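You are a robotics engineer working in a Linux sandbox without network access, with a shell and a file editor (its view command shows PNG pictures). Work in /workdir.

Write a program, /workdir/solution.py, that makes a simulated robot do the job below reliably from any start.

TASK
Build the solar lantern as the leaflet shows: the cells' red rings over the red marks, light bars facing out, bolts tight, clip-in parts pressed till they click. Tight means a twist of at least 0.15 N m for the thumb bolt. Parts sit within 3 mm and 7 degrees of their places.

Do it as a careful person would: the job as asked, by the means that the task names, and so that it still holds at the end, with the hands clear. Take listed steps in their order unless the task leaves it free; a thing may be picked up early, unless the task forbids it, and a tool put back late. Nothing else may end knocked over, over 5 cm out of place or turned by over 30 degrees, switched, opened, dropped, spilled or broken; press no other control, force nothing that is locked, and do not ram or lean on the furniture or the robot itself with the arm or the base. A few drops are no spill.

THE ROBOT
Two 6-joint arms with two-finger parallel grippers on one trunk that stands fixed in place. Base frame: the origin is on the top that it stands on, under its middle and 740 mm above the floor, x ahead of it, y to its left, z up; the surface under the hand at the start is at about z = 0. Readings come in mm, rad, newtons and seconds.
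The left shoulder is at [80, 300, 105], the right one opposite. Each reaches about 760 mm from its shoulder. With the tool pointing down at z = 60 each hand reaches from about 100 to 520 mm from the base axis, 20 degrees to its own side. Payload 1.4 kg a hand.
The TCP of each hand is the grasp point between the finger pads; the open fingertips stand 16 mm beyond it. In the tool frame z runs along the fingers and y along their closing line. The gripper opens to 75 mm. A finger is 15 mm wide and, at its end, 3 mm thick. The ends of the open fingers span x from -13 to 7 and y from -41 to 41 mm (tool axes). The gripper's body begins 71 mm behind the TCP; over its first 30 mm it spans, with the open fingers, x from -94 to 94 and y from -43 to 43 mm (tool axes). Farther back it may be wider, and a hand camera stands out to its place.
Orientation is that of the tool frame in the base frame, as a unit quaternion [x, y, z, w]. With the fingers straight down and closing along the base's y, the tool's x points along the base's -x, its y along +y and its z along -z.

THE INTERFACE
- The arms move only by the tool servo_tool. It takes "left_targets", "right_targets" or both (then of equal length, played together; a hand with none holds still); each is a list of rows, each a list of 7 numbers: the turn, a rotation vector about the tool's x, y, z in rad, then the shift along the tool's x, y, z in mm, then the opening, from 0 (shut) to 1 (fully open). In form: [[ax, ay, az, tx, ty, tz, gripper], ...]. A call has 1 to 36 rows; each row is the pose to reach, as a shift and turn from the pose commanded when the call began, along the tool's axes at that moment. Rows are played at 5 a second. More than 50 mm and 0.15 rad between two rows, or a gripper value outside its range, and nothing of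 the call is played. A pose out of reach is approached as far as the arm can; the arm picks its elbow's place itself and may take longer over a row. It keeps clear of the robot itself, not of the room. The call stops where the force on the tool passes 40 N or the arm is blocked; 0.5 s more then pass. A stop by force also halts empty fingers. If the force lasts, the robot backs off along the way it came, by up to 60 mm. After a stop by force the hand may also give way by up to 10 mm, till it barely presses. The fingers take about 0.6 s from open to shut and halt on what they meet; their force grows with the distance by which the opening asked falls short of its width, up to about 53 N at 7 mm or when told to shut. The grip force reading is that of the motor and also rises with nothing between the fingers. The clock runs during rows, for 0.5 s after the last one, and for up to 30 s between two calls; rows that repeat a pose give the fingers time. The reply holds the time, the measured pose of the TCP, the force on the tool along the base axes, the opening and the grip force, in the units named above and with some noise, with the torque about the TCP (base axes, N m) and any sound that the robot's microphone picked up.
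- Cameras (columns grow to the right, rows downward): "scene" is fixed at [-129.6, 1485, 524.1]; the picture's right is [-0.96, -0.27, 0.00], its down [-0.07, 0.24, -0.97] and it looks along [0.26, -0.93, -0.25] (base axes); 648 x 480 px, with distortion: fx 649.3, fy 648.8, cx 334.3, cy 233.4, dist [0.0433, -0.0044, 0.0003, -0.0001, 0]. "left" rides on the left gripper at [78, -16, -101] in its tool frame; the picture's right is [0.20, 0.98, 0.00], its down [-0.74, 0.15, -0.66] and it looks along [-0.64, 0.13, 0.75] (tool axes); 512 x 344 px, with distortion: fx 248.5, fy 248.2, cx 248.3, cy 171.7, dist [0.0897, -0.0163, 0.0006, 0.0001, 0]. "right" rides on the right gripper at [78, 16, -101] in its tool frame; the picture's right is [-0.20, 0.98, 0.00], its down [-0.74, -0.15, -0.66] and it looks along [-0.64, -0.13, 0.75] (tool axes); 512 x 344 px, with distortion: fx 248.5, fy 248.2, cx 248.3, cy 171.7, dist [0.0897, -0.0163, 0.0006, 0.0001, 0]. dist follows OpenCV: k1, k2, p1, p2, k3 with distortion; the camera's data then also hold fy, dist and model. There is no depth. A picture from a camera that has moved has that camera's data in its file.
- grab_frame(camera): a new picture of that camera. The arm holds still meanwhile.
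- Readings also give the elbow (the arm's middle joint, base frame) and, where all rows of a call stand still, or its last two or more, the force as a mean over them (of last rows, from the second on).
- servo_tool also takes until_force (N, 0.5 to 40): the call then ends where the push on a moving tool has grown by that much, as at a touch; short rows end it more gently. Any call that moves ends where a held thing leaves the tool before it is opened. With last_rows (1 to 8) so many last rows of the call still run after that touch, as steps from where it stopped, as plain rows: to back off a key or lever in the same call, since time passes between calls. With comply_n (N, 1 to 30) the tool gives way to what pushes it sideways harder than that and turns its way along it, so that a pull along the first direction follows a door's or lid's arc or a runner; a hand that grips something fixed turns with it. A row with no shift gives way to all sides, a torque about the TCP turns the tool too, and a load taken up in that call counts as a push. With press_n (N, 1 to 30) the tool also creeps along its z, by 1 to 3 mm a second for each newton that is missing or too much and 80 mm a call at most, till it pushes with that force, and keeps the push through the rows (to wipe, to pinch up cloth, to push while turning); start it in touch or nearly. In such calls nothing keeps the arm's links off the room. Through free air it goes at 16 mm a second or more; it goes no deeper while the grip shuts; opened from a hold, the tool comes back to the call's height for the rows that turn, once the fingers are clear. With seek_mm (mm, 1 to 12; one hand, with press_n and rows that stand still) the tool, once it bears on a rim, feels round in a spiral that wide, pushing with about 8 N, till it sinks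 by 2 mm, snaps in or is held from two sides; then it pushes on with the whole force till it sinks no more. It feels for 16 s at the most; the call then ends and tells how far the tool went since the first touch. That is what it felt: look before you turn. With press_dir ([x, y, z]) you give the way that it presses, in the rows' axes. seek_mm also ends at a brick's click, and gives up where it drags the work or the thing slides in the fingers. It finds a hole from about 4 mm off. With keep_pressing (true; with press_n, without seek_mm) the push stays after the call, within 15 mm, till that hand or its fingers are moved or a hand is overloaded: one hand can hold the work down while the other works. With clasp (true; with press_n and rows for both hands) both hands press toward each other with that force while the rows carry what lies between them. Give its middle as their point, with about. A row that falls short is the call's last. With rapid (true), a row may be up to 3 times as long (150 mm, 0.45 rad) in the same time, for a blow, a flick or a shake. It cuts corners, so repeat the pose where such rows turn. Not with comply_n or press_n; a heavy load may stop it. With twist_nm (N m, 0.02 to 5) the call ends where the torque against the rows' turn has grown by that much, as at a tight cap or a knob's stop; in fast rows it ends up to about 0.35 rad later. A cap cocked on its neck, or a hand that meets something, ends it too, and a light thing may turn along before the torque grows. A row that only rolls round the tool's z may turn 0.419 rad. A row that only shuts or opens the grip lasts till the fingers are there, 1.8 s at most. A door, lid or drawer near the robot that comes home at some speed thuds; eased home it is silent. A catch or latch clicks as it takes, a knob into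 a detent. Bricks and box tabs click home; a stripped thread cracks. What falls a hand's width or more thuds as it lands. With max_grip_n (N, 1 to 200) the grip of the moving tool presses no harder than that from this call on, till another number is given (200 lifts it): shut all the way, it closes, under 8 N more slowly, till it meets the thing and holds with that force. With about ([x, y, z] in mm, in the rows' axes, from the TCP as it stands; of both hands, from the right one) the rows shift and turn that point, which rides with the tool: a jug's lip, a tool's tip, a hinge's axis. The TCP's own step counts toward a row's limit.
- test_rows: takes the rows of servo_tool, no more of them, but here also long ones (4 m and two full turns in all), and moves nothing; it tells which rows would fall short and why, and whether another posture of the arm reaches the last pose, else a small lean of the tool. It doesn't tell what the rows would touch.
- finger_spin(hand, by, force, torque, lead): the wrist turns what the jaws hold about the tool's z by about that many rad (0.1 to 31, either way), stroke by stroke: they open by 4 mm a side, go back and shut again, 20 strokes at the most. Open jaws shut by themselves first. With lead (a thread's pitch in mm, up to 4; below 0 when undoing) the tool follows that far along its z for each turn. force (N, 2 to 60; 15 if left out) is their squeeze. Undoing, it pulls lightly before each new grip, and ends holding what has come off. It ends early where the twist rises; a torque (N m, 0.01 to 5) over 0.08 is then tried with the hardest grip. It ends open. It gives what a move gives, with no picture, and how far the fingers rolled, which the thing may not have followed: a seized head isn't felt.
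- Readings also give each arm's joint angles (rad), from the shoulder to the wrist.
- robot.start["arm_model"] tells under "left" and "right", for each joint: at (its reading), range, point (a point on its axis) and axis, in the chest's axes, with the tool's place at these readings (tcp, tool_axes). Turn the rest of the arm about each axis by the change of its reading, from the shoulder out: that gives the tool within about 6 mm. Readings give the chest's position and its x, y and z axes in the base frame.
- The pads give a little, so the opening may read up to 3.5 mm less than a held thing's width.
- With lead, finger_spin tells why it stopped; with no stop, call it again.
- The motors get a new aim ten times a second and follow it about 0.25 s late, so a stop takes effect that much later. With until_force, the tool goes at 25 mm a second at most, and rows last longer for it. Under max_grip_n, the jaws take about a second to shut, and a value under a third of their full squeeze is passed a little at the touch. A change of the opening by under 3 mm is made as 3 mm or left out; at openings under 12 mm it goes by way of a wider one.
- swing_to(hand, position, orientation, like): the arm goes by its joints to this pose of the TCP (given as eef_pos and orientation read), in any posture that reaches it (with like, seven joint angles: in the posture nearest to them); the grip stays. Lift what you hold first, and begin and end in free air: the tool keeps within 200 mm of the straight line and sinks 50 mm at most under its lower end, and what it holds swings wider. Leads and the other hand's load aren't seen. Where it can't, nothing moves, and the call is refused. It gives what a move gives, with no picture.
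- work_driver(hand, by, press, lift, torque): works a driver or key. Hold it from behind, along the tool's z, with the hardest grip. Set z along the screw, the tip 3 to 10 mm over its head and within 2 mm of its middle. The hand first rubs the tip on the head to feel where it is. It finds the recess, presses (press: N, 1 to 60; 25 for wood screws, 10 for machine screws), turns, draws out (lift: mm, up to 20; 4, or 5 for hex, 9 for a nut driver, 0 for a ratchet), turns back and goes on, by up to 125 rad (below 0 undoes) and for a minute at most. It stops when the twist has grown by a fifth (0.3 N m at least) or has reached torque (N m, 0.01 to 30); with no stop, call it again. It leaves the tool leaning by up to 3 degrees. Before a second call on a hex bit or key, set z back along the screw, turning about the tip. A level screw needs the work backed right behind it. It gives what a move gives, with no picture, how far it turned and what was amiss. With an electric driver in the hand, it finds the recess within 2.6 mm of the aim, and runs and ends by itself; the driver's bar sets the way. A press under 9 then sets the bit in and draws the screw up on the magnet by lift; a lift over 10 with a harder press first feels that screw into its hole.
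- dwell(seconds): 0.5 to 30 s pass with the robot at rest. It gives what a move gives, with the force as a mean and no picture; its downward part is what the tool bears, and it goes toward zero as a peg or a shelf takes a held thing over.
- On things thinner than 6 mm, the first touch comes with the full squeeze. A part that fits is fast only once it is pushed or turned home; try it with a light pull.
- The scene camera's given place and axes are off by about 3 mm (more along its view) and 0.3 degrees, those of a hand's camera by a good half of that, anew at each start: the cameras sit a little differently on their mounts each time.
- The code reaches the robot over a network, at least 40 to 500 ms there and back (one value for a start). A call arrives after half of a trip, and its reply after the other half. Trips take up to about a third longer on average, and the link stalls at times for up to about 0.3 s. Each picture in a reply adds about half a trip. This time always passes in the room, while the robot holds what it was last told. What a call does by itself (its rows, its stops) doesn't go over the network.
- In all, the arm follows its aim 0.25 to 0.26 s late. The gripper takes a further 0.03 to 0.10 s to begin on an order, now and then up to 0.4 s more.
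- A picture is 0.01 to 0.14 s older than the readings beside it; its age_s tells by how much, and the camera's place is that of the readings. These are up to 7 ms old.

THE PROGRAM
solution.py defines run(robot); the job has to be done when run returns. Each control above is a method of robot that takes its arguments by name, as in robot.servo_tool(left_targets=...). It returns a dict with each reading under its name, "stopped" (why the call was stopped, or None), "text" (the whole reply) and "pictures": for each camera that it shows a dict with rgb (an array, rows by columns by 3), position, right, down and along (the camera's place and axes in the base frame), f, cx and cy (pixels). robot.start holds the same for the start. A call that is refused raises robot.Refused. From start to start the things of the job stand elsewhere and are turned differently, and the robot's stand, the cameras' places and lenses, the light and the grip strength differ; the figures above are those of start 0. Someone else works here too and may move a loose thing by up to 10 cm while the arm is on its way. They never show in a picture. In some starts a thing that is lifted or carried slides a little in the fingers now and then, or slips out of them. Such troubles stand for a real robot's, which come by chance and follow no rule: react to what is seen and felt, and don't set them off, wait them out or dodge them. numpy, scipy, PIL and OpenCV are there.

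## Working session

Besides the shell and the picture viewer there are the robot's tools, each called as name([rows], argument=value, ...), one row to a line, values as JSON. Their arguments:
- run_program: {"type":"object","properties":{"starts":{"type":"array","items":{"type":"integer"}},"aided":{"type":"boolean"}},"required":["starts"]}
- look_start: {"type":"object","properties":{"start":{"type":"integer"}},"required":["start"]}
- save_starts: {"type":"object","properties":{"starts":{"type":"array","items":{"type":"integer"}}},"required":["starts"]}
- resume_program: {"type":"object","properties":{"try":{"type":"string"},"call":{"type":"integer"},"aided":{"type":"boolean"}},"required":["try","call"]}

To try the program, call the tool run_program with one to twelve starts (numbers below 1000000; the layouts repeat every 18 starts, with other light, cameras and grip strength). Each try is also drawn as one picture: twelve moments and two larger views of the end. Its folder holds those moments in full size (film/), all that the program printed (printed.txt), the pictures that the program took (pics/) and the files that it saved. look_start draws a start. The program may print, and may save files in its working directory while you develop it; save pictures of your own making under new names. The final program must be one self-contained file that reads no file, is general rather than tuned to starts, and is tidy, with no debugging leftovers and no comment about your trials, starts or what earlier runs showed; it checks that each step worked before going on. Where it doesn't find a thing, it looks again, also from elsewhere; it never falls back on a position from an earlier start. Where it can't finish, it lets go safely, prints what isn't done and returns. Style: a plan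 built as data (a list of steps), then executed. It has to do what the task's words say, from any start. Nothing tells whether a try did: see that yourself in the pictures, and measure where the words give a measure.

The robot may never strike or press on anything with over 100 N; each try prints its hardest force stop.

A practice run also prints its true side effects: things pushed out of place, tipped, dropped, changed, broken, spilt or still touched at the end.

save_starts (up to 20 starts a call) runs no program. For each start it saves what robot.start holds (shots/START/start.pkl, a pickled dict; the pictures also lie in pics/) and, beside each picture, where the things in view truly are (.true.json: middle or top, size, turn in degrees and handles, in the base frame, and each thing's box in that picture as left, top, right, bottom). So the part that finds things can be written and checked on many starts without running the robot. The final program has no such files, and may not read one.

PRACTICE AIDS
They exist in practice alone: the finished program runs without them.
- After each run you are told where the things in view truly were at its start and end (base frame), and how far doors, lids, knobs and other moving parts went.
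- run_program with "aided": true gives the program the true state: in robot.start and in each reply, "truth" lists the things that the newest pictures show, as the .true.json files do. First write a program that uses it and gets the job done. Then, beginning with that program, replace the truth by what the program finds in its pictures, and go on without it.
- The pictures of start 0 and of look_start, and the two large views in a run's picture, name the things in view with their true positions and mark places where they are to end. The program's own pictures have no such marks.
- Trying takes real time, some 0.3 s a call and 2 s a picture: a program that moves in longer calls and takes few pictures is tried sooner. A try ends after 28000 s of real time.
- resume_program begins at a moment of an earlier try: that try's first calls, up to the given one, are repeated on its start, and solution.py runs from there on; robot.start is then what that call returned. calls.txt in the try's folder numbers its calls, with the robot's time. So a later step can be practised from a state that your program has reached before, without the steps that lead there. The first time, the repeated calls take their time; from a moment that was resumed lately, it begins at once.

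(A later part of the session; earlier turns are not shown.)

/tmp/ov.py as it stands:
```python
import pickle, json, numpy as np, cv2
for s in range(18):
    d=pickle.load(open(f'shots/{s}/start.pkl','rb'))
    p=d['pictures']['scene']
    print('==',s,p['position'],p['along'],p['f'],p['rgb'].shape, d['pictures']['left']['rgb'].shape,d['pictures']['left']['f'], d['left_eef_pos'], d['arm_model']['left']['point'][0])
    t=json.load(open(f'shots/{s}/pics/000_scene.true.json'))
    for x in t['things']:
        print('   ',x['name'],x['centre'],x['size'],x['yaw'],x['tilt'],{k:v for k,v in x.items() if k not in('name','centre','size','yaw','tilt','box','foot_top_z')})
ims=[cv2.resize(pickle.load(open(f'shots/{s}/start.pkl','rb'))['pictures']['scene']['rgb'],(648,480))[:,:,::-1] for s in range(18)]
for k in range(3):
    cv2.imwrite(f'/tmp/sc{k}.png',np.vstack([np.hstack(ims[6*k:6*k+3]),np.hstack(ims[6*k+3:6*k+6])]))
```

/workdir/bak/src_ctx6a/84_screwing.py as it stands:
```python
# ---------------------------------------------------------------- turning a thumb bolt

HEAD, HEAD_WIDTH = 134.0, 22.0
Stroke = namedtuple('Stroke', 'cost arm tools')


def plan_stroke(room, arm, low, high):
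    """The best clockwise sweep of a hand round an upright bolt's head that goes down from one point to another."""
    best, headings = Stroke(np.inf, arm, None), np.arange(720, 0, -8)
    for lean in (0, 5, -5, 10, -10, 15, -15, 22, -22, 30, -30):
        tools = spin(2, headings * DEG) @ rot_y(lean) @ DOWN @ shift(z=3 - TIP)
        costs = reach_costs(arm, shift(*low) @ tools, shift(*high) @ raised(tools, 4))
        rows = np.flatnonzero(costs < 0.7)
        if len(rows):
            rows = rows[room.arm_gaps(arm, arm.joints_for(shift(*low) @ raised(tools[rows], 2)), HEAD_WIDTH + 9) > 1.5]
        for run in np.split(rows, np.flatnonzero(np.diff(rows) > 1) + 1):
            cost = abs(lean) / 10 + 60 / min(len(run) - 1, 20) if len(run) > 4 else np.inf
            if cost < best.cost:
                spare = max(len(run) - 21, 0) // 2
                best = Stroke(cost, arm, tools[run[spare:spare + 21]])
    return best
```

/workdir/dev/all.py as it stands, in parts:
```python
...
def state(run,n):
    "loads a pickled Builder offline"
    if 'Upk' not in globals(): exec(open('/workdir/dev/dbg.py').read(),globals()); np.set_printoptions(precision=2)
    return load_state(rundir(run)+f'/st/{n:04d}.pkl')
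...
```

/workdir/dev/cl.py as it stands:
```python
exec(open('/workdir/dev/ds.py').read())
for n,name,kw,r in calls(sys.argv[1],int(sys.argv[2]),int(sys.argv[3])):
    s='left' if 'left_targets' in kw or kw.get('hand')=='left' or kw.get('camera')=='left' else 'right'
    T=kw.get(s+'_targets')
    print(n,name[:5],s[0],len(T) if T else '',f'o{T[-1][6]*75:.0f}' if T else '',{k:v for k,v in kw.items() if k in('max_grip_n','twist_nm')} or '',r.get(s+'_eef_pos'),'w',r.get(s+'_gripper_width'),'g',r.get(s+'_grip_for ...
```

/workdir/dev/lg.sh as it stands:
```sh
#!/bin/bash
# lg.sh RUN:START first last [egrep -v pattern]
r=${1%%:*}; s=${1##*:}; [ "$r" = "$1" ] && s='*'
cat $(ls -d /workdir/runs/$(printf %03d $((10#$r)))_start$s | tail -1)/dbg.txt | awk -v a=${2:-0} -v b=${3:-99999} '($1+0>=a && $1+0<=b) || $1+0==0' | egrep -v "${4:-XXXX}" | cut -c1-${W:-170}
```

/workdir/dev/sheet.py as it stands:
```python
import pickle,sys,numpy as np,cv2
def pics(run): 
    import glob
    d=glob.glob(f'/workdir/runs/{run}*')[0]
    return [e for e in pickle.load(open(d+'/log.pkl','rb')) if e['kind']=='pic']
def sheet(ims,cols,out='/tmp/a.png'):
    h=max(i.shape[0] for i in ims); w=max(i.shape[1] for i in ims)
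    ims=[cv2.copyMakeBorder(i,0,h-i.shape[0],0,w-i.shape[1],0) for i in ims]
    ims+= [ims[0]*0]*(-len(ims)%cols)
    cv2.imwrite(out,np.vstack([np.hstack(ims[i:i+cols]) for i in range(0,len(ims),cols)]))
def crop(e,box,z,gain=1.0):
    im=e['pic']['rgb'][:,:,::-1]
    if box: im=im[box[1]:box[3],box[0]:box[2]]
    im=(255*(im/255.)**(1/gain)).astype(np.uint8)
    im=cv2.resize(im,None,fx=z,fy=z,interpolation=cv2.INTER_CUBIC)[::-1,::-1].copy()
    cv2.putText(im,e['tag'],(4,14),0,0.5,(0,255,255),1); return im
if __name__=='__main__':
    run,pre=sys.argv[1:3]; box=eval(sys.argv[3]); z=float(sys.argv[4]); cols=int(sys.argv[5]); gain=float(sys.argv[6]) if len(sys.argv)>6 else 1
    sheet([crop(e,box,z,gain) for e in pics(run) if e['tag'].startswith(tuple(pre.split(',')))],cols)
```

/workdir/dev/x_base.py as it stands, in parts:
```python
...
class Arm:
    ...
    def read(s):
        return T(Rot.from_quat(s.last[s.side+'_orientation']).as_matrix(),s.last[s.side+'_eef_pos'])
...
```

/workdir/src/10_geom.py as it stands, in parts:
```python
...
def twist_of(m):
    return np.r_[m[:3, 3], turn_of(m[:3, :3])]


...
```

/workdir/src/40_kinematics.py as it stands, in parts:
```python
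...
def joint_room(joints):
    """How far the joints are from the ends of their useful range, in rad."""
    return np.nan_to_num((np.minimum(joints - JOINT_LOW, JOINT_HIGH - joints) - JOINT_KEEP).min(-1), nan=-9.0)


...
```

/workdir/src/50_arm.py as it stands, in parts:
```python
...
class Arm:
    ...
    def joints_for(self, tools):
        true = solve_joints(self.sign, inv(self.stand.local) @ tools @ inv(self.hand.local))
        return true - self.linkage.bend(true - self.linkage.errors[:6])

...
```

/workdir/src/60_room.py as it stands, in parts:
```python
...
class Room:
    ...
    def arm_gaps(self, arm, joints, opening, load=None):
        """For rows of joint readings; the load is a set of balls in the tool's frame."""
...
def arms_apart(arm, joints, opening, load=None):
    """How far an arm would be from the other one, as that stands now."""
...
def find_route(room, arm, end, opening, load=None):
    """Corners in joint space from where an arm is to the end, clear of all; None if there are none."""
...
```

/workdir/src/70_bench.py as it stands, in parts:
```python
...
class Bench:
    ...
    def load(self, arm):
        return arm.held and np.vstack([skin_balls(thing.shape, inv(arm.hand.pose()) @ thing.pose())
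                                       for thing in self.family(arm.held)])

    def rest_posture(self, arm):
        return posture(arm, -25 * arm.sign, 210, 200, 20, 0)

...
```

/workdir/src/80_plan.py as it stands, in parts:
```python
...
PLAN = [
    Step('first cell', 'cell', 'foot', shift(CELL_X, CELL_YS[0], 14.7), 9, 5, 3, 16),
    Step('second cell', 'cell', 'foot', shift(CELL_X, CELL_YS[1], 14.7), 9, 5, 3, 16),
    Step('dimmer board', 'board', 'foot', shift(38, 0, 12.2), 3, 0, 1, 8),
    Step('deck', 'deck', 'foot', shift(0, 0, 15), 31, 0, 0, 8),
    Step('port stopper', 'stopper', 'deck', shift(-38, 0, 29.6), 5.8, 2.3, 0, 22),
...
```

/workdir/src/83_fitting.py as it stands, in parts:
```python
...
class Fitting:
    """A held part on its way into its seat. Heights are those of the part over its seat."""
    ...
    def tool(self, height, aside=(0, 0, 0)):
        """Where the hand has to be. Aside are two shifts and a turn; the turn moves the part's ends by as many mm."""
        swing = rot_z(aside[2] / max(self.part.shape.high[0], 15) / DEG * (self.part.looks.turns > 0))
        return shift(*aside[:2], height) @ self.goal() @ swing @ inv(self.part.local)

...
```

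View /tmp/a.png

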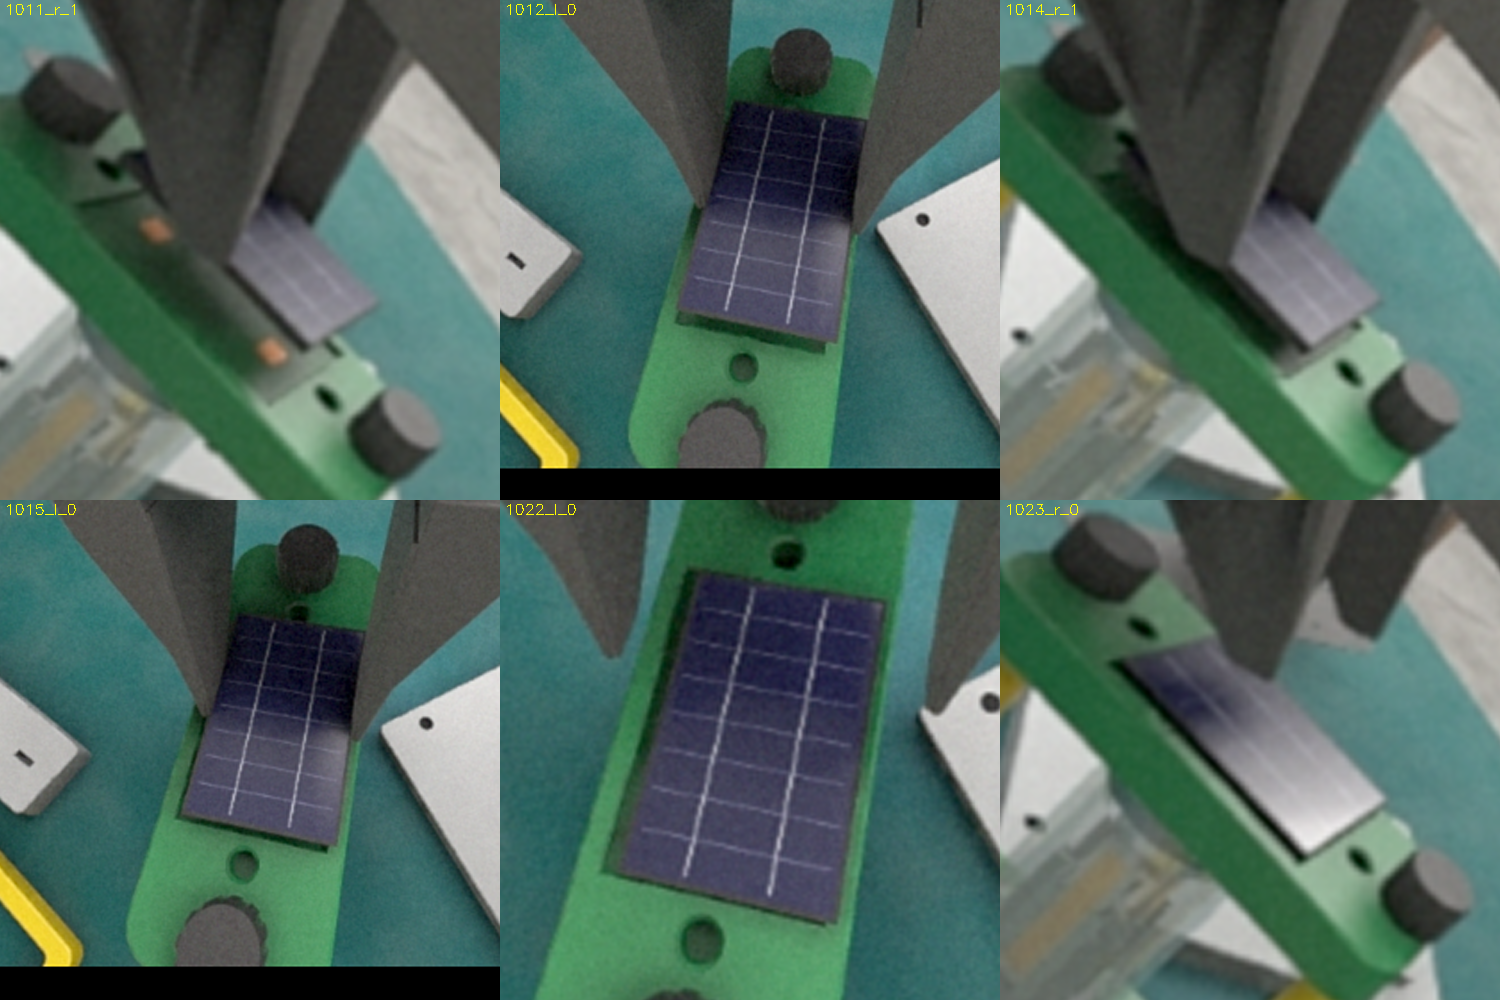

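```bash
cd /workdir && python3 dev/cl.py 22:0 1013 1022; python3 dev/cl.py 22:0 1067 1073;  python3 dev/cl.py 22:0 1126 1133; cat src/84_screwing.py
```

```text
1013 servo l 5 o0  [309.2, 47.8, 155.7] w 43.0 g 52.3 [0.2, 0.1, 1.1] 
1014 grab_ r    None w None g None None 
1015 grab_ l    None w None g None None 
1016 servo l 4 o0  [309.0, 47.6, 152.4] w 43.0 g 53.2 [-1.5, -1.4, 2.8] 
1017 servo l 2 o0  [310.5, 48.1, 152.7] w 43.0 g 53.0 [1.0, -1.4, 0.4] 
1018 servo l 5 o0  [309.7, 47.5, 152.6] w 43.0 g 53.1 [0.8, -4.2, 3.9] 
1019 servo l 1 o0  [309.4, 47.4, 152.6] w 43.0 g 52.7 [1.2, -1.2, 1.7] 
1020 servo l 4 o56 {'max_grip_n': 200} [308.4, 50.0, 153.3] w 55.8 g 0.0 [0.15, 0.14, 1.75] 
1021 servo l 5 o56  [301.9, 47.8, 177.7] w 55.9 g 0.0 [-1.0, 3.4, -1.2] 
1022 grab_ l    None w None g None None 
1067 grab_ l    None w None g None None 
1068 servo l 7 o0  [307.2, 45.8, 154.3] w 41.5 g 53.2 [2.4, -2.1, 1.8] 
1069 servo l 2 o0  [306.3, 44.6, 155.3] w 41.5 g 53.0 [-1.6, 2.2, -2.5] 
1070 servo l 5 o0  [307.7, 45.7, 154.6] w 41.5 g 52.3 [-1.2, -1.0, 5.7] 
1071 servo l 1 o0  [307.8, 45.9, 154.8] w 41.5 g 52.4 [-0.7, 1.7, -1.7] 
1072 servo l 4 o56 {'max_grip_n': 200} [307.8, 45.9, 154.8] w 56.5 g 0.1 [-0.81, 1.12, -0.27] 
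1073 servo l 5 o56  [300.1, 43.8, 180.5] w 56.5 g 0.0 [-0.5, 1.2, -0.6] 
1126 grab_ r    None w None g None None 
1127 servo r 4 o0  [298.5, 37.9, 156.7] w 42.8 g 52.9 [-2.2, -2.4, -1.8] 
1128 servo r 2 o0  [299.3, 37.5, 155.0] w 42.8 g 53.3 [0.3, 0.7, 1.3] 
1129 servo r 4 o0  [298.3, 38.5, 154.9] w 42.8 g 53.6 [1.9, 2.6, 1.9] 
1130 servo r 1 o0  [298.3, 38.5, 154.9] w 42.8 g 53.2 [3.3, 3.2, 3.6] 
1131 servo r 4 o56 {'max_grip_n': 200} [298.6, 38.0, 154.8] w 55.8 g 0.0 [0.11, 0.11, 0.35] 
1132 servo r 5 o56  [292.8, 36.6, 174.2] w 55.8 g 0.1 [-2.2, -3.1, -2.5] 
1133 grab_ r    None w None g None None 
# ---------------------------------------------------------------- turning a thumb bolt

HEAD, HEAD_WIDTH, THREAD, PITCH, STROKE_STEP = 134.0, 22.0, 5.5, 0.8, 8
ON_HEAD = (TIP - 3) * EZ
Stroke = namedtuple('Stroke', 'cost arm tools')


def plan_stroke(room, arm, low, high):
    """The best clockwise sweep of a hand round an upright bolt's head that goes down from one point to another."""
    best, headings = Stroke(np.inf, arm, None), np.arange(720, 0, -STROKE_STEP)
    for lean in (0, 5, -5, 10, -10, 15, -15, 22, -22, 30, -30):
        tools = spin(2, headings * DEG) @ rot_y(lean) @ DOWN @ shift(*-ON_HEAD)
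        costs = reach_costs(arm, shift(*low) @ tools, backed(shift(*high) @ tools, 6))
        rows = np.flatnonzero(costs < 0.7)
        if len(rows):
            rows = rows[room.arm_gaps(arm, arm.joints_for(shift(*low) @ raised(tools[rows], 2)), HEAD_WIDTH + 9) > 1.5]
        for run in np.split(rows, np.flatnonzero(np.diff(rows) > 1) + 1):
            cost = abs(lean) / 10 + 60 / min(len(run) - 1, 20) if len(run) > 4 else np.inf
            if cost < best.cost:
                spare = max(len(run) - 21, 0) // 2
                best = Stroke(cost, arm, tools[run[spare:spare + 21]])
    return best


class Screwing:
    """A thumb bolt that stands in its thread is run down with a light grip and then tightened."""

    def __init__(self, builder, step):
        self.builder, self.step = builder, step
        self.bolt, seat = builder.placed[step.host]
        high = self.head()[:3, 3]
        low = high - (high[2] - (seat[2, 3] + HEAD - THREAD)) * EZ
        _, self.arm, self.tools = min((plan_stroke(builder.room(self.bolt), arm, low, high) for arm in builder.arms),
                                      key=lambda stroke: stroke.cost)
        if self.tools is None:
            raise Trouble('no hand can turn the bolt')

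    def head(self):
        return shift(*apply(self.bolt.pose(), HEAD * EZ))

    def look(self):
        view = self.builder.snap(self.arm)
        self.builder.see_lantern(view, self.step)
        self.bolt.loosen(spread_of(0.2, 0.2, 0.7, 0.05, 0.05, 0))
        self.builder.eyes.observe(view, self.bolt, 0.38)

    def swing_back(self, number):
        """Opens the fingers and takes them round to a numbered place in the stroke."""
        arm, path = self.arm, self.arm.joints_for(self.head() @ self.tools)
        if arm.opening < HEAD_WIDTH:
            arm.grip(HEAD_WIDTH + 9)
        if arm.adrift:
            arm.anchor()
        now = np.nanargmin(norm(path - arm.joints))
        arm.follow([joints for joints in path[np.linspace(now, number, abs(now - number) + 1).astype(int)]
                    if np.isfinite(joints).all()])
        self.look()
        arm.home_on(self.head() @ self.tools[number], 0.8, 1)

    def sweep(self):
        """One stroke. Tells whether the bolt went round freely."""
        arm = self.arm
        self.swing_back(0)
        arm.grip(0, 14)
        if abs(arm.width - HEAD_WIDTH) > 4:
            raise Setback('the fingers missed the bolt')
        path = [joints + arm.give(joints, -3 * EZ, ON_HEAD) for joints in arm.joints_for(self.head() @ self.tools[1:])
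                if np.isfinite(joints).all()]
        return arm.follow(path, free=False, twist_nm=0.15)

    def tighten(self):
        """Winds the wrist up against the bolt, time after time. Tells whether the bolt bore the twist."""
        arm, borne = self.arm, 0
        self.swing_back(len(self.tools) // 3)
        arm.grip(0, 45)
        for count in range(8):
            down = -EZ @ arm.hand.pose()[:3, :3]
            screws = joint_screws(arm.sign, arm.joints)
            rates = np.linalg.solve(screws, np.r_[np.cross(ON_HEAD, down), down])
            aim = (arm.joints + screws[3:].T @ down * 1000 * self.step.twist / STIFFNESS
                   + arm.give(arm.joints, -min(2 * count, 10) * EZ, ON_HEAD) + np.where(rates > 0, *arm.lag) * (abs(rates) > 0.05))
            arm.play([arm.aim + (aim - arm.aim) * share for share in (0.25, 0.5, 0.75, 1, 1, 1)])
            borne += rates @ (STIFFNESS * (arm.aim - arm.joints)) / 1000 > self.step.twist
            if borne == 2:
                break
        arm.play([arm.aim + (arm.joints - arm.aim) * share for share in (0.5, 0.85)])
        return borne == 2

    def run(self):
        builder, arm = self.builder, self.arm
        builder.park(arm.other)
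        middle = self.tools[len(self.tools) // 2]
        if not any(builder.travel(arm, joints, HEAD_WIDTH + 12) for back in (16, 12, 8)
                   for joints in [arm.joints_for(backed(self.head() @ middle, back))] if joint_room(joints) > -0.02):
            raise Setback('no way to the bolt')
        self.look()
        arm.slide_to(self.head() @ middle, 5)
        strokes = int(THREAD / PITCH * 360 / (STROKE_STEP * (len(self.tools) - 1)))
        try:
            for count in range(2 * strokes):
                if (not self.sweep() or (count > strokes and count % 3 == 0)) and self.tighten():
                    break
            else:
                raise Setback('the bolt does not get tight')
        finally:
            builder.let_go(arm, HEAD_WIDTH + 12, 16)
        builder.placed[self.step.name] = builder.placed[self.step.host]
```

```bash
cd /workdir && for s in 0 1; do echo == $s; awk '/before port stopper/{p=1} /before lamp core/{p=0} p' runs/022_start$s/dbg.txt | egrep "take|insert|peck|push|poke|misfit|#" | cut -c1-190; done; awk '/before first/{p=1} /before second/{p=0} p' runs/022_start1/dbg.txt | egrep "take|insert|peck|push|poke|misfit|#|SETB" | cut -c1-190; awk '/before first/{p=1} /before dimmer b/{p=0} p' runs/022_start6/dbg.txt | egrep "take|insert|peck|push|poke|misfit|#|SETB" | cut -c1-190
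```

```text
== 0
195 take stopper right c5.7 w20 | lean 0 x0 o38 c1.2 | lean 0 x0 o32 c1.0 no truth
213 take stopper left c13.7 w20 | lean 42 x0 o38 c2.5 | lean 39 x0 o23 c7.4 no truth
232 take stopper left c5.2 w20 | lean 0 x0 o38 c0.6 | lean 0 x0 o32 c1.2 true [388.0, 340.0, 7.0] yaw -89.0 tilt 0 (belief [404.2 329.3  7. ] 89) on foot [187.1 255.9  7. ]
256 insert doubt 0.72
259 peck [0. 0. 0.] -> [0.7 1.1 4.6 -0.1 -0.2 0.4] lowest 4.05
262 peck [-0.4 0.3 1. ] -> [0. -0.2 4.6 -0.1 -0.2 3.9] lowest 4.05
265 peck [0.1 -0.7 0.5] -> [0.8 -1.7 4.2 -0.2 -0.2 2.3] lowest 4.05
268 peck [0.5 0.7 -0.7] -> [0.6 -1.  4.9 -0.6 -0.6 -2.6] lowest 4.05
273 peck [-1. -0.2 -0.9] -> [0.2 0.3 4.6 0.1 -0.1 -3.4] lowest 4.05
276 peck [0.9 -0.6 0.2] -> [0.7 -0.9 4.3 -0.2 -0.1 0.8] lowest 4.05
279 peck [-0.3 1.2 1. ] -> [0.6 1.8 4.5 0. -0.1 3.9] lowest 4.05
282 peck [-0.6 -1.2 0.3] -> [-1.1 -0.4 4.6 -0.2 -0.1 1.5] lowest 4.05
285 peck [1.3 0.5 -0.8] -> [1.3 -1.7 4.6 -0.4 -0.4 -3.3] lowest 4.05
290 peck [-1.4 0.6 -0.8] -> [0.9 -0.  4.6 -0.3 -0.5 -2.9] lowest 4.05
293 peck [0.7 -1.4 0.4] -> [0.2 0.9 4.6 0.5 0. 1.8] lowest 4.05
296 peck [0.5 1.6 1. ] -> [0.6 2.4 4.5 0.2 -0.  3.8] lowest 4.05
299 peck [-1.5 -0.9 0.1] -> [-0.5 -1.6 0.5 -0.4 -0.1 0.6] lowest 4.05
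300 # heard: snap
301 push 22 [-0.5 -0.1 -1.5]
306 misfit [0.45 0.70] click no truth
306 take knob left c4.7 w15 | lean 6 x0 o33 c1.0 | lean 6 x0 o27 c1.0 true [149.0, 37.0, 8.0] yaw -57.0 tilt 0 (belief [157.2 32.6  7.5] -3) on foot [-144.6  58.7  8. ]
329 insert doubt 0.71
332 peck [0. 0. 0.] -> [0.5 1.3 9.4 -0.2 -0.1 0. ] lowest 4.50
335 peck [-0.4 0.3 1. ] -> [-0.6 0.8 2.  0.1 0.2 -0.1] lowest 4.50
336 # heard: snap
337 push 22 [0.7 0.2 -2.2]
342 misfit [0.13 0.66] click true [340.0, 48.0, 44.0] yaw 12.0 tilt 0 (belief [349.2 36.9 44. ] 64) on foot [37.7 0.5 44. ]
== 1
187 take stopper left c5.7 w20 | lean 0 x0 o38 c1.2 | lean nan x0 o32 c1.1 true [208.0, -18.0, 6.0] yaw -86.0 tilt 90 (belief [214.6 -24.7  6. ] -103) on foot [146.7 140.7  6. ]
205 take stopper left c7.7 w20 | lean 36 x0 o38 c2.0 | lean 49 x0 o32 c1.9 true [454.0, 388.0, 6.0] yaw 94.0 tilt 90 (belief [460.9 384.4  6. ] 67) on foot [54.4 -325.   6. ]
224 take stopper left c6.1 w20 | lean 6 x0 o38 c0.6 | lean 6 x0 o32 c2.0 true [452.0, 334.0, 7.0] yaw -120.0 tilt 0 (belief [462.3 329.7  7. ] 60) on foot [37.8 -273.6  7. ]
245 insert doubt 0.61
248 peck [0. 0. 0.] -> [0.6 -0.2 4.4 -0.1 -0.3 -0.2] lowest 4.05
251 peck [-0.4 0.3 1. ] -> [0.1 1.4 4.3 -0.1 -0.2 3.8] lowest 4.05
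254 peck [0.1 -0.7 0.5] -> [2.3 -0.4 3. -0. -0.8 2. ] lowest 4.05
256 push 22 [0.  0.7 -1. ]
261 misfit [0.80 1.28]  true [429.0, 51.0, 38.0] yaw 161.0 tilt 0 (belief [437.  44.9 37.3] -19) on foot [-37.3  0.2 38. ]
261 poke 22
269 # heard: snap
270 push 22 [-0.1 1.5 -1.4]
271 take knob right c5.0 w15 | lean 12 x0 o33 c1.2 | lean 12 x0 o27 c1.2 true [277.0, -280.0, 8.0] yaw 42.0 tilt 0 (belief [282.6 -288.6  7.5] -6) on foot [-7.7 363.3  8. ]
288 insert doubt 0.49
291 peck [0. 0. 0.] -> [0.6 0.1 8.8 0.1 0.6 -0.1] lowest 4.50
294 peck [-0.4 0.3 1. ] -> [-0.2 1.7 8.5 0.3 0.1 -0.2] lowest 4.50
297 peck [0.1 -0.7 0.5] -> [-0.8 1.8 8.9 0.2 0.6 0.1] lowest 4.50
300 peck [0.5 0.7 -0.7] -> [-2. -1.5 9.6 0.1 0.4 0.2] lowest 4.50
305 peck [-1. -0.2 -0.9] -> [0.2 1.6 7.9 0.3 0. -0.2] lowest 4.50
307 peck [0.9 -0.6 0.2] -> [-1.2 0.4 9.1 0.6 0.5 0.4] lowest 4.50
310 peck [-0.3 1.2 1. ] -> [-2.5 0.7 10.1 0.4 0.6 -0. ] lowest 4.50
314 peck [-0.6 -1.2 0.3] -> [1.4 0.8 1.6 0. -0.2 -0.1] lowest 4.50
315 # heard: snap
316 push 22 [-1.3 0.1 -2.3]
321 misfit [0.39 0.36] click true [358.0, 76.0, 44.0] yaw -94.0 tilt 0 (belief [364.1 69.1 43.6] -140) on foot [37.9 1. 44. ]
50 take cell left c6.1 w65 | lean 0 x0 o75 c0.9 | lean 0 x1 o75 c2.1 true [252.0, 293.0, 16.0] yaw -95.0 tilt 11 (belief [259. 291.1 16.4] -95) on foot [212.1 -167.6  16. ]
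66 insert doubt 0.46
69 peck [0. 0. 0.] -> [0.9 1.4 9.9 -0.1 -0.1 -0.2] lowest 7.00
72 peck [-0.4 0.3 1. ] -> [1.2 -0.9 9.8 -0.1 -0.2 2. ] lowest 7.00
75 peck [0.1 -0.7 0.5] -> [1.1 0.4 9.8 -0.1 -0.1 0.7] lowest 7.00
78 peck [0.5 0.7 -0.7] -> [-1.8 -0.2 6.1 0.1 0.3 -1.1] lowest 7.00
83 misfit [0.66 5.92]  true [407.0, 71.0, 20.0] yaw 159.0 tilt 11 (belief [413.3 66.3 20.6] 159) on foot [-9.8 -11.  20. ]
83 poke 16
88 # heard: snap
89 push 16 [-0.4 -0.4 -5.6]
34 take cell left c6.2 w65 | lean 0 x0 o75 c0.9 | lean 0 x1 o75 c2.2 true [251.0, 170.0, 16.0] yaw -90.0 tilt 11 (belief [254.5 169.5 16.5] -90) on foot [-156. -187.2  16. ]
51 insert doubt 0.47
54 peck [0. 0. 0.] -> [0.5 1.1 5.8 0.1 -0.1 0. ] lowest 7.00
59 misfit [0.25 5.44]  true [315.0, -49.0, 20.0] yaw -124.0 tilt 11 (belief [317. -48.  20.2] -125) on foot [-9.4 -11.1 20. ]
59 poke 16
66 # heard: snap
67 push 16 [-2.  0.8 -2.7]
68 take cell right c6.9 w65 | lean 12 x0 o75 c1.1 | lean 12 x2 o75 c2.6 true [287.0, 169.0, 16.0] yaw 90.0 tilt 11 (belief [290.3 169.1 16.5] 90) on foot [-174.4 -156.3  16. ]
88 insert doubt 0.59
91 peck [0. 0. 0.] -> [-3.2 2.2 8.6 0.1 0.7 -0.3] lowest 7.00
94 peck [-0.4 0.3 1. ] -> [-0.4 -0.3 5.4 -0.  0.2 1.5] lowest 7.00
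99 misfit [0.21 5.78]  true [334.0, -61.0, 20.0] yaw -123.0 tilt 10 (belief [334.3 -62.8 20.5] -123) on foot [-9.5 10.5 20. ]
99 poke 16
106 # heard: snap
107 push 16 [-1.7 0.8 -3.4]
```

```bash
cd /workdir && cat dev/all.py; cat dev/ed.py; cat dev/mk.sh; cat src/40_kinematics.py src/57_clutter.py
```

```text
import os; os.environ['OMP_NUM_THREADS']=os.environ['OPENBLAS_NUM_THREADS']='1'
import glob,pickle,sys,time,json
for f in sorted(glob.glob('/workdir/src/*.py')): exec(compile(open(f).read(),f,'exec'))
cv2.setNumThreads(1)
np.set_printoptions(precision=2,suppress=True,linewidth=170)
sys.path.insert(0,'/workdir/dev')
from sheet import sheet
def getlog(pat): return pickle.load(open(sorted(glob.glob(f'/workdir/runs/{pat}/log.pkl'))[-1],'rb'))
def survey_log(s): return getlog(f'00[89]_start{s}' if s<14 else f'010_start{s}')
def truths(log):
    T={}
    for n,k,r in log:
        for x in r.get('truth') or []: T[(x['name'],tuple(x['centre']))]=x
    return list(T.values())
def overlay(view,things,z=2,box=None,gain=1.3,tag='',only=None):
    pic=view.picture; cam=view.camera(); P=[]
    for t in things:
        if t.known and (only is None or t in only) and view.share_in_sight(t.shape,t.pose())>0:
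            P.append(Outline(pic,cam,view.scene(t,things),2.0).pixels)
    P=np.vstack(P) if P else np.zeros((0,2))
    if box is None: box=(0,0,512,290) if only is None or not len(P) else np.r_[np.maximum(P.min(0)-15,0),np.minimum(P.max(0)+15,pic.size)].astype(int)
    if z>50: z=min(z/(box[2]-box[0]),0.75*z/(box[3]-box[1]))
    im=(255*(pic.rgb[box[1]:box[3],box[0]:box[2],::-1]/255)**(1/gain)).astype(np.uint8)
    im=cv2.resize(im,None,fx=z,fy=z,interpolation=cv2.INTER_CUBIC)
    for p in P:
        q=(p-box[:2]+0.5)*z-0.5
        cv2.circle(im,tuple(int(v) for v in np.rint(q*16)),9,(255,0,255),-1,cv2.LINE_AA,4)
    im=im[::-1,::-1].copy(); cv2.putText(im,tag,(4,14),0,0.5,(0,255,255),1); return im
class Stub: pass
def rundir(run):
    a,_,b=str(run).partition(':'); return sorted(glob.glob(f'/workdir/runs/{int(a):03d}_start{b or "*"}'))[-1]
def replay_survey(s):
    log=survey_log(s); R=Stub(); R.start=log[0][2]; B=Belief(); A={k:Arm(R,B,k) for k in('left','right')}; views=[]; A['left'].other,A['right'].other=A['right'],A['left']
    for n,k,r in log[1:]:
        if n=='grab_frame': views.append(View(A[k['camera']],r['pictures'][k['camera']]))
        else: [a.take_reading(r) for a in A.values()]
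    return log,B,A,views
def compare(view,things,t,size=200,tag=''):
    "real crop beside rendered crop"
    pic=view.picture; cam=view.camera(); P=pic.project(apply(inv(cam)@t.pose(),t.shape.skin)); c=(P.min(0)+P.max(0))/2; h=(P.max(0)-P.min(0)).max()/2+6
    g=np.linspace(h,-h,size); px=np.stack(np.meshgrid(g,g),-1)+c
    real=lookup(pic.rgb,px,cv2.INTER_CUBIC); col=trace(view.scene(t,things),cam[:3,3],pic.rays(px)@cam[:3,:3].T)[1].reshape(size,size,3)
    im=np.clip(np.vstack([real,col])[...,::-1],0,255).astype(np.uint8).copy(); cv2.putText(im,tag,(2,12),0,0.45,(0,255,255),1); return im
def draw_map(C,things,tag='',z=3):
    C.distance(np.zeros((1,3))); h=C.heights
    im=np.zeros(h.shape+(3,),np.uint8); im[C.bare]=(80,80,20); im[h>0]=cv2.applyColorMap(np.clip(h,0,255).astype(np.uint8),cv2.COLORMAP_AUTUMN)[h>0]; im[h>160]=(200,200,200)
    im=cv2.resize(im,None,fx=z,fy=z,interpolation=cv2.INTER_NEAREST)
    for t in things:
        if t.known:
            for p in apply(t.pose(),t.shape.skin):
                q=((p-GRID_LOW)/CELL+0.5)*z; im[int(np.clip(q[0],0,im.shape[0]-1)),int(np.clip(q[1],0,im.shape[1]-1))]=(255,255,0) if t.kind not in('handle','core','knob','stopper','disc','globe') else (255,0,255)
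    im=im[::-1,::-1].copy(); cv2.putText(im,tag,(4,14),0,0.5,(0,255,255),1); return im
def state(run,n):
    "loads a pickled Builder offline"
    if 'Upk' not in globals(): exec(open('/workdir/dev/dbg.py').read(),globals()); np.set_printoptions(precision=2)
    return load_state(rundir(run)+f'/st/{n:04d}.pkl')
def why(end,arm,G):
    t,c=end.survey(arm,G); rows=np.flatnonzero(np.isfinite(c.min((1,2))))
    o=best_options(end,arm,G,rows,t,c) if len(rows) else []
    return {int(r):x.cost for r,x in zip(rows,o) if x.cost<np.inf},len(rows)
def sub(f,a,b,c=1):
    f=f if '/' in f else __import__('glob').glob(f'/workdir/src/{f}*.py')[0]
    s=open(f).read(); assert a in s,(f,a); open(f,'w').write(s.replace(a,b) if c==0 else s.replace(a,b,c))
def between(f,a,b,new):
    "replaces from the start of a up to (not including) b; b=None: to the end"
    f=f if '/' in f else __import__('glob').glob(f'/workdir/src/{f}*.py')[0]
    s=open(f).read(); i=s.index(a); j=len(s) if b is None else s.index(b,i+1); open(f,'w').write(s[:i]+new+s[j:])
#!/bin/bash
# builds solution.py from src and the given dev files
cd /workdir; python3 - "$@" <<'P'
import glob,sys
open('solution.py','w').write('\n\n'.join(open(f).read() for f in sorted(glob.glob('src/*.py'))+['dev/'+a+'.py' for a in sys.argv[1:]]))
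P
python3 -m py_compile solution.py
# ---------------------------------------------------------------- the arms' build

JOINT_LOW = np.array([-2.583, -1.536, 0.035, -1.536, 0.035, -2.059])
JOINT_HIGH = np.array([3.019, 2.059, 3.054, 1.536, 3.107, 2.059])
JOINT_KEEP = np.array([0.1, 0.1, 0.42, 0.03, 0.25, 0.04])
UPPER_ARM, FOREARM, WRIST = 264.0, np.array([245.0, 0.0, 60.0]), 74.0
TIP = 16.5
FINGER = np.array([  # z, far x, near x, inner y, outer y
    (TIP, -5, 6, 0, 2.6), (0, -19, 7, 0, 6.5), (-35, -52, 9.5, 0.4, 15.5), (-55, -92, 11, 0.9, 23), (-71, -92, 12, 1, 23)])
FINGER_EDGE = np.array([(7.95, 0, 12.66), (7.95, 1.64, 12.66), (8.16, 6.28, -14), (8.14, 20.9, -49.1)])  # the camera's side


def spin(axis, angles):
    """Turns about the axis 0, 1 or 2, as an array of poses."""
    out = np.zeros(np.shape(angles) + (4, 4))
    a, b = (axis + 1) % 3, (axis + 2) % 3
    out[..., axis, axis] = out[..., 3, 3] = 1
    out[..., a, a] = out[..., b, b] = np.cos(angles)
    out[..., b, a] = np.sin(angles)
    out[..., a, b] = -out[..., b, a]
    return out


def link_poses(sign, joints):
    """The six links and the tool in the frame of the arm's stand. The sign is -1 for the left arm."""
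    q = np.moveaxis(joints, -1, 0)
    steps = (shift(0, 0, 105) @ spin(2, sign * q[0]), shift(20) @ spin(1, q[1]),
             shift(0, 0, UPPER_ARM) @ spin(1, q[2] - np.pi / 2), shift(*FOREARM) @ spin(1, q[3]),
             shift(WRIST) @ spin(2, sign * (np.pi / 2 - q[4])), spin(0, sign * q[5]), shift(166.3, 0, -44) @ rot_y(90))
    return list(itertools.accumulate(steps, np.matmul))


def joint_screws(sign, joints):
    """The twist of the tool, in its own axes, for a turn of each joint."""
    *links, tool = link_poses(sign, joints)
    axes = (sign * EZ, EY, EY, EY, -sign * EZ, sign * EX)
    return np.array([adjoint(inv(tool) @ link)[:, 3:] @ axis for link, axis in zip(links, axes)]).T


def solve_joints(sign, tools):
    """The joints for tool poses in the frame of the arm's stand; NaN where there are none."""
    wrist = tools[..., :3, :] @ (-44, 0, -166.3, 1) - (0, 0, 105)
    swivel = np.arctan2(wrist[..., 1], wrist[..., 0])
    rest = spin(2, -swivel) @ tools
    side = np.arcsin(np.clip(rest[..., 1, 2], -1, 1))
    pitch = (np.arctan2(-rest[..., 2, 2], rest[..., 0, 2]) + 2) % (2 * np.pi) - 2
    rest = spin(2, -side) @ spin(1, -pitch) @ rest
    out = norm(wrist[..., :2]) - 20 - WRIST * np.cos(pitch)
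    up = wrist[..., 2] + WRIST * np.sin(pitch)
    fore = norm(FOREARM)
    cosine = (out ** 2 + up ** 2 - UPPER_ARM ** 2 - fore ** 2) / (2 * UPPER_ARM * fore)
    bend = np.arccos(np.where(np.abs(cosine) < 0.995, cosine, np.nan))
    shoulder = np.arctan2(out, up) - np.arctan2(fore * np.sin(bend), UPPER_ARM + fore * cosine)
    elbow = bend + np.arctan2(FOREARM[2], FOREARM[0])
    return np.stack([sign * swivel, shoulder, elbow, pitch - shoulder - elbow + np.pi / 2, np.pi / 2 - sign * side,
                     sign * np.arctan2(rest[..., 2, 1], rest[..., 1, 1])], -1)


def joint_room(joints):
    """How far the joints are from the ends of their useful range, in rad."""
    return np.nan_to_num((np.minimum(joints - JOINT_LOW, JOINT_HIGH - joints) - JOINT_KEEP).min(-1), nan=-9.0)


def finger_shape():
    """The finger on the tool's +y side when shut, a little larger than it is, and the rail it runs on."""
    grown = FINGER + (0, -0.7, 0.7, -0.4, 0.7)
    grown[0, 0] += 0.7
    return [[(x, y, cut[0]) for cut in pair for x in cut[1:3] for y in cut[3:]] for pair in zip(grown, grown[1:])]


def finger_balls():
    """Balls (x, y, z, radius) that fill the finger on the tool's +y side when shut."""
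    balls, z = [], TIP - 1.3
    while z > -71:
        far, near, inner, outer = (np.interp(-z, -FINGER[:, 0], FINGER[:, k]) for k in range(1, 5))
        radius = (outer - inner) / 2
        pitch = max(3.0, 1.2 * radius)
        xs = np.linspace(far + radius, near - 0.8 * radius, int((near - far) / pitch) + 1)
        balls += [(x, inner + radius, z, radius) for x in xs]
        z -= pitch
    for z in (-12, -24, -35, -45, -55, -66):
        far, near, inner, outer = (np.interp(-z, -FINGER[:, 0], FINGER[:, k]) for k in range(1, 5))
        balls += [(far, inner + 1, z, 1), (far, outer, z, 1), (near, outer, z, 1)]
    return np.array(balls)


def hand_balls(sign, opening):
    """Balls that fill the fingers, the gripper's body and the camera, in the tool's frame; for one opening or many."""
    body = [(x, y, -86, 20) for x in (-74, -53, -31, -10) for y in (-28, 0, 28)]
    body += [(x, y, z, 1) for x in (-94, 10) for y in (-43, 0, 43) for z in (-71, -101)]
    body += [(-44, 0, z, 38) for z in (-115, -140, -165)]
    body += [(x, sign * (x + 44) / 8, -116, 12) for x in (0, 18, 36, 54)] + [(84, 16 * sign, -108, 21)]
    finger = padded(FINGER_BALLS) + np.asarray(opening)[..., None, None] * (0, 0.5, 0, 0)
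    body = np.broadcast_to(padded(np.array(body, float)), finger.shape[:-2] + (len(body), 4))
    return np.concatenate([finger, finger * (1, -1, 1, 1), body], -2)


def padded(balls):
    """The farther from the fingers' ends, the less surely the hand's place is known."""
    return balls + np.clip(0.035 * (norm(balls[:, :3] - TIP * EZ) - 35), 0, 4)[:, None] * (0, 0, 0, 1)


FINGER_BALLS = finger_balls()
FINGERS = [Shape(*[Hull('finger', np.array(points) * (1, side, 1)) for points in finger_shape()]) for side in (-1, 1)]
RAIL = Shape(Prism('finger', 106, 130, -101, -66, x=-39))
LINK_BALLS = [  # link, then x, y, z and radius in its frame
    *[(0, 0, 0, z, 52) for z in (-70, -35, 0)], *[(1, 0, 0, z, 45) for z in range(45, 280, 44)],
    *[(2, x, 0, 60, 40) for x in range(40, 250, 41)], (3, 40, 0, 0, 40), (3, 74, 0, 0, 40), (3, 74, 0, 40, 36)]
# ---------------------------------------------------------------- what else stands on the bench

CELL = 8.0
GRID_LOW, GRID_SIZE = np.array([-60.0, -700.0, 0.0]), (108, 205, 42)
LEAFLET_SLOPE = 2.6


class Clutter:
    """Space is taken to be filled over every spot that no picture shows as bare bench or as part of the kit."""

    def __init__(self):
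        self.notes = []
        self.distances = self.bare = None

    def note(self, view, things):
        picture, camera = view.picture, view.camera()
        kit = picture.hidden.astype(np.uint8)
        for ball in view.other_arm:
            ahead = apply(inv(camera), ball[:3])
            if ahead[2] > 0.4 * norm(ahead):
                size = 1.1 * ball[3] * picture.focal[0] * norm(ahead) / ahead[2] ** 2
                cv2.circle(kit, tuple(picture.project(ahead).astype(int).tolist()), int(size), 1, -1)
        kit = kit > 0
        for thing in things:
            if thing.known:
                kit |= picture.silhouette(thing.shape, inv(camera) @ thing.pose(), 5)
        bench = cv2.erode(picture.painted('table').astype(np.uint8), np.ones((3, 3)))
        _, patches, stats, _ = cv2.connectedComponentsWithStats(cv2.morphologyEx(bench, cv2.MORPH_OPEN, np.ones((5, 5))))
        bench = (patches > 0) & (stats[patches, cv2.CC_STAT_AREA] > 900)
        near_bench = cv2.dilate(bench.astype(np.uint8), np.ones((7, 7))) > 0
        paper = picture.rgb.min(2) > 165
        classes = np.select([bench, kit | near_bench, paper], [1, 0, 3], 2).astype(np.uint8)
        self.notes.append((view.arm, view.joints, classes))
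        self.distances = None

    def excuse(self, thing):
        """What the pictures show at the place of a thing that has now been found is no clutter."""
        for arm, joints, classes in self.notes:
            seen = inv(arm.pose_at(joints) @ arm.camera.local) @ thing.pose()
            classes[arm.lens.silhouette(thing.shape, seen, 5) & (classes > 1)] = 0
        self.distances = None

    def sights(self, points):
        """For each point, how often it was seen against nothing known, the bench, some thing and paper."""
        counts = np.zeros((len(points), 4))
        for arm, joints, classes in self.notes:
            ahead = apply(inv(arm.pose_at(joints) @ arm.camera.local), points)
            rows = np.flatnonzero((ahead[:, 2] > 0.55 * norm(ahead)) & (norm(ahead) < 800))
            pixels = arm.lens.project(ahead[rows])
            counts[rows, arm.lens.at(classes, pixels) * arm.lens.shows(pixels)] += 1
        return counts

    def rebuild(self):
        cells = GRID_LOW + CELL * np.moveaxis(np.indices(GRID_SIZE), 0, -1)
        _, bench, other, paper = self.sights(cells[:, :, 0].reshape(-1, 3)).T.reshape(4, *GRID_SIZE[:2])
        taken = ((bench == 0) & (other + paper > 0)).astype(np.uint8)
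        taken = cv2.morphologyEx(taken, cv2.MORPH_OPEN, np.ones((2, 2)), anchor=(0, 0)) & taken
        white = cv2.blur(paper * taken, (21, 15)) > 0.25 * cv2.blur((paper + other) * taken, (21, 15))
        white &= cv2.erode(cv2.dilate(cv2.erode(taken, np.ones((15, 15))), np.ones((27, 27))), np.ones((3, 3))) > 0
        rows = np.arange(GRID_SIZE[0])[:, None]
        behind = CELL * (rows - np.maximum.accumulate(np.where(taken, -1, rows), 0))
        heights = np.where(white, LEAFLET_SLOPE * behind, 70) * taken
        filled = cells[..., 2] < heights[..., None]
        filled[filled] = self.sights(cells[filled])[:, 1] == 0
        self.distances = distance_transform_edt(~filled, CELL).astype(np.float32) - CELL / 2
        self.bare, self.heights = bench > 0, (filled * cells[..., 2]).max(2)

    def distance(self, points):
        if self.distances is None:
            self.rebuild()
        return map_coordinates(self.distances, ((points - GRID_LOW) / CELL).T, order=1, mode='nearest')

    def is_bare(self, points):
        """Whether the bench has been seen under each point."""
        self.distance(points[:1])
        return map_coordinates(self.bare * 1.0, ((points - GRID_LOW)[:, :2] / CELL).T, order=0) > 0
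```

```bash
cd /workdir && cat > /tmp/t.py <<'E'
exec(open('/workdir/dev/all.py').read())
b=state('22:1',477); arm=b.arms[1]; part=arm.held; step=[s for s in PLAN if s.name=='light bar 4'][0]
print(arm.joints, arm.other.joints, b.rest_posture(arm.other))
F=Fitting(b,step,arm.move); j=arm.joints_for(F.tool(step.entry+12)); print(j,joint_room(j))
room=b.room(part); load=b.load(arm)
print(room.arm_gaps(arm,np.array([arm.joints,j]),arm.width,load), arms_apart(arm,np.array([arm.joints,j]),arm.width,load))
print(find_route(room,arm,j,arm.width,load))
print(twist_of(part.local@arm.hold))
print(arm.move.place.tool, F.tool(15))
E
python3 /tmp/t.py; python3 dev/cl.py 22:1 474 478
```

```text
[0.25 0.27 1.64 1.4  1.96 1.87] [-0.46 -0.34  1.8   1.34  1.6  -0.03] [-0.46 -0.33  1.8   1.34  1.6  -0.02]
[nan nan nan nan nan nan] -9.0
[20. nan] [462.45    nan]
None
[-1.02  0.01 -0.24  0.   -0.04 -0.01]
[[ -0.32  -0.94   0.14 408.35]
 [ -0.85   0.35   0.38  50.59]
 [ -0.41   0.    -0.91 113.07]
 [  0.     0.     0.     1.  ]] [[ -0.33  -0.93   0.13 407.88]
 [ -0.87   0.36   0.35  49.7 ]
 [ -0.37   0.01  -0.93 111.67]
 [  0.     0.     0.     1.  ]]
474 servo r 4 o0 {'max_grip_n': 200} [368.4, -245.6, 53.7] w 2.0 g 57.6 [-1.37, -0.12, -0.3] 
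475 servo r 6 o0  [368.7, -245.9, 89.8] w 2.0 g 57.0 [-0.2, 0.2, -1.9] 
476 grab_ r    None w None g None None 
477 servo l 16 o15  [242.8, 396.2, 199.7] w 14.9 g 0.1 [0.7, -0.8, -1.1] 
```

```bash
cd /workdir && W=200 dev/lg.sh 22:4 304 324 | head -14; grep -n -B6 -A3 "in the way" runs/022_start1/dbg.txt | cut -c1-200; python3 dev/ov.py 22:4 316 323 3 400 plain
```

```text
305 see l stopper 0.52 [2.1 0.8 0.6 -0. -0.1 -2.8]
305 take stopper left c5.2 w20 | lean 0 x0 o38 c0.6 | lean 1 x0 o32 c1.2 true [464.0, 270.0, 7.0] yaw -120.0 tilt 0 (belief [460.4 270.7  7. ] 57) on foot [253.7 208.8  7. ]
307 see l stopper 0.80 [-0.6 1. -1.1 0.  0.  2.3]
316 see l stopper 0.79 [0.8 0.4 1.1 0.8 0.7 -0.4]
316 held w 19.0 true [462.0, 270.0, 31.0] yaw -122.0 tilt 6 (belief [458.4 272.6 29.6] 59) on foot [251.8 209.5 31. ]
322 see l stopper 0.51; deck 0.82
321 see r foot 0.62; deck 0.75; stopper 0.84 [-2.7 -0.3 5.6 -0.3 7.5 -0.2]
323 SETBACK the stopper does not lie in the fingers as planned
323 put aside left stopper
323 CRASH Traceback (most recent call last):
  File "solution.py", line 2925, in run
    else: plain_run(R)
          ~~~~~~~~~^^^
  File "solution.py", line 2793, in run
171-351 see l deck 0.86 [0.7 1.6 0.1 0. -0.1 -0.5]; core 0.89 [-0.1 -0.3 1.3 -0.2 0.3 0.2]
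172-352 see r foot 0.76 [-0.3 -1.4 0.  0.  0.  0.3]; deck 0.72; core 0.92
173-352 misfit [0.33 1.46]  true [393.0, 64.0, 59.0] yaw 161.0 tilt 0 (belief [399.6 57.8 59.2] 161) on foot [0.9 0.3 59. ]
174-352 STATE before light bar 1 t=719 cpu=86
175-352 take bar left c4.6 w12 | lean 30 x0 o30 c0.8 | lean 30 x0 o24 c1.6 true [367.0, -120.0, 29.0] yaw -90.0 tilt 0 (belief [372.5 -127.4  28.9] -90) on foot [-37.6 182.1 29. ]
176-355 see l bar rack 0.89 [-1.6 0.7 -0.7 0.1 0.2 0.1]; bar 0.63
177:358 SETBACK something is in the way to the bar
178-358 take bar left c4.6 w12 | lean 30 x0 o30 c0.8 | lean 30 x0 o24 c1.5 true [367.0, -120.0, 29.0] yaw -90.0 tilt 0 (belief [372.5 -126.7  29. ] -90) on foot [-37.6 182.1 29. ]
179-360 see l bar rack 0.86; bar 0.65
180-369 see l bar 0.55 [-0.3 0.4 0.2 1.6 0.4 0.2]
```

View /tmp/a.png

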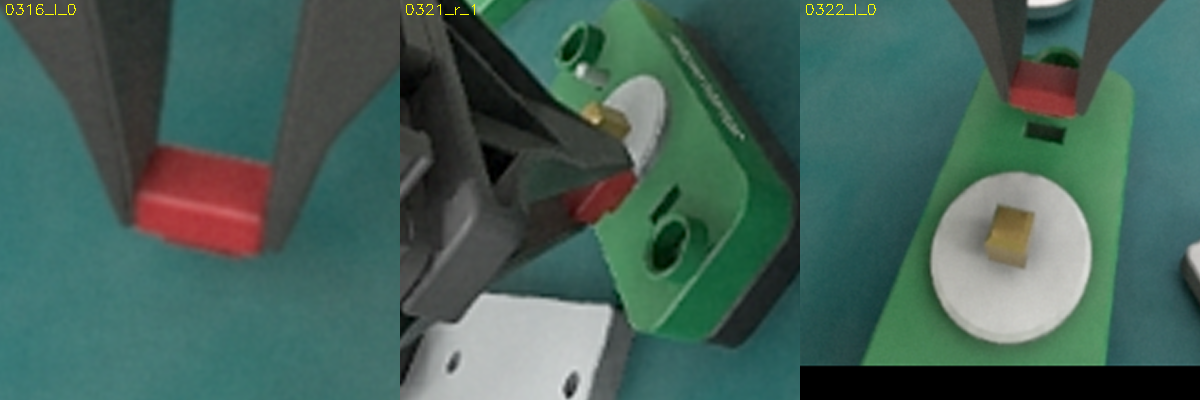

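```bash
cd /workdir && python3 dev/cl.py 22:1 353 360; grep -h "left the tool\|slipped" runs/0*/dbg.txt runs/0*/printed.txt 2>/dev/null | cut -c1-200 | sort | uniq -c | head -20; grep -l "slipped" runs/0*/dbg.txt; W=200 dev/lg.sh 22:3 0 400 | grep -B4 -A6 slipped | cut -c1-200
```

```text
353 servo r 29 o0  [251.0, -377.2, 196.2] w 0.0 g 44.2 [-0.6, 1.8, -2.7] 
354 servo l 11 o30  [349.8, -119.0, 84.3] w 29.5 g 0.0 [-1.0, 5.7, -2.4] 
355 grab_ l    None w None g None None 
356 servo l 3 o30  [356.8, -120.1, 79.6] w 29.5 g 0.1 [-2.5, 3.4, -0.3] 
357 servo l 4 o30  [363.1, -117.9, 57.2] w 29.5 g 0.1 [-1.0, 2.7, 0.1] 
358 servo l 5 o30  [352.6, -120.3, 84.6] w 29.5 g 0.0 [1.7, -3.3, 0.1] 
359 servo l 3 o30  [350.2, -120.2, 83.0] w 29.5 g 0.1 [2.3, -3.5, 1.4] 
360 grab_ l    None w None g None None 
      1 182 # stopped in row 5 (left hand): the held thing left the tool; the commanded pose is now the measured one
      1 182 SETBACK the deck slipped out of the fingers
      1 43 # stopped in row 4 (left hand): the held thing left the tool; the commanded pose is now the measured one
      1 95 # stopped in row 11 (left hand): the held thing left the tool; the commanded pose is now the measured one
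      1 95 SETBACK the cell slipped out of the fingers
      1 deck: the deck slipped out of the fingers; trying again
      1 second cell: the cell slipped out of the fingers
runs/017_start0/dbg.txt
runs/022_start3/dbg.txt
175 STATE before deck t=381 cpu=63
175 take deck left c3.0 w56 | lean 6 x0 o74 c0.8 | lean 6 x0 o68 c0.6 true [412.0, 170.0, 20.0] yaw -88.0 tilt 0 (belief [408.6 171.4 19.5] -88) on foot [-44.7 243.1 20. ]
177 see l deck 0.68 [-1.9 0.7 -0.7 -0.1 -0.1 -0.1]
182 # stopped in row 5 (left hand): the held thing left the tool; the commanded pose is now the measured one
182 SETBACK the deck slipped out of the fingers
182 STATE recover t=391 cpu=64
182 LOCATE deck [408.6 173.6 44.7] true [410.0, 170.0, 20.0] yaw -88.0 tilt 0 (belief [408.6 173.6 44.7] -88) on foot [-46.3 241.8 20. ]
208 NO TRAVEL left
208 NO TRAVEL left
208 NO TRAVEL left
208 NO TRAVEL left
```

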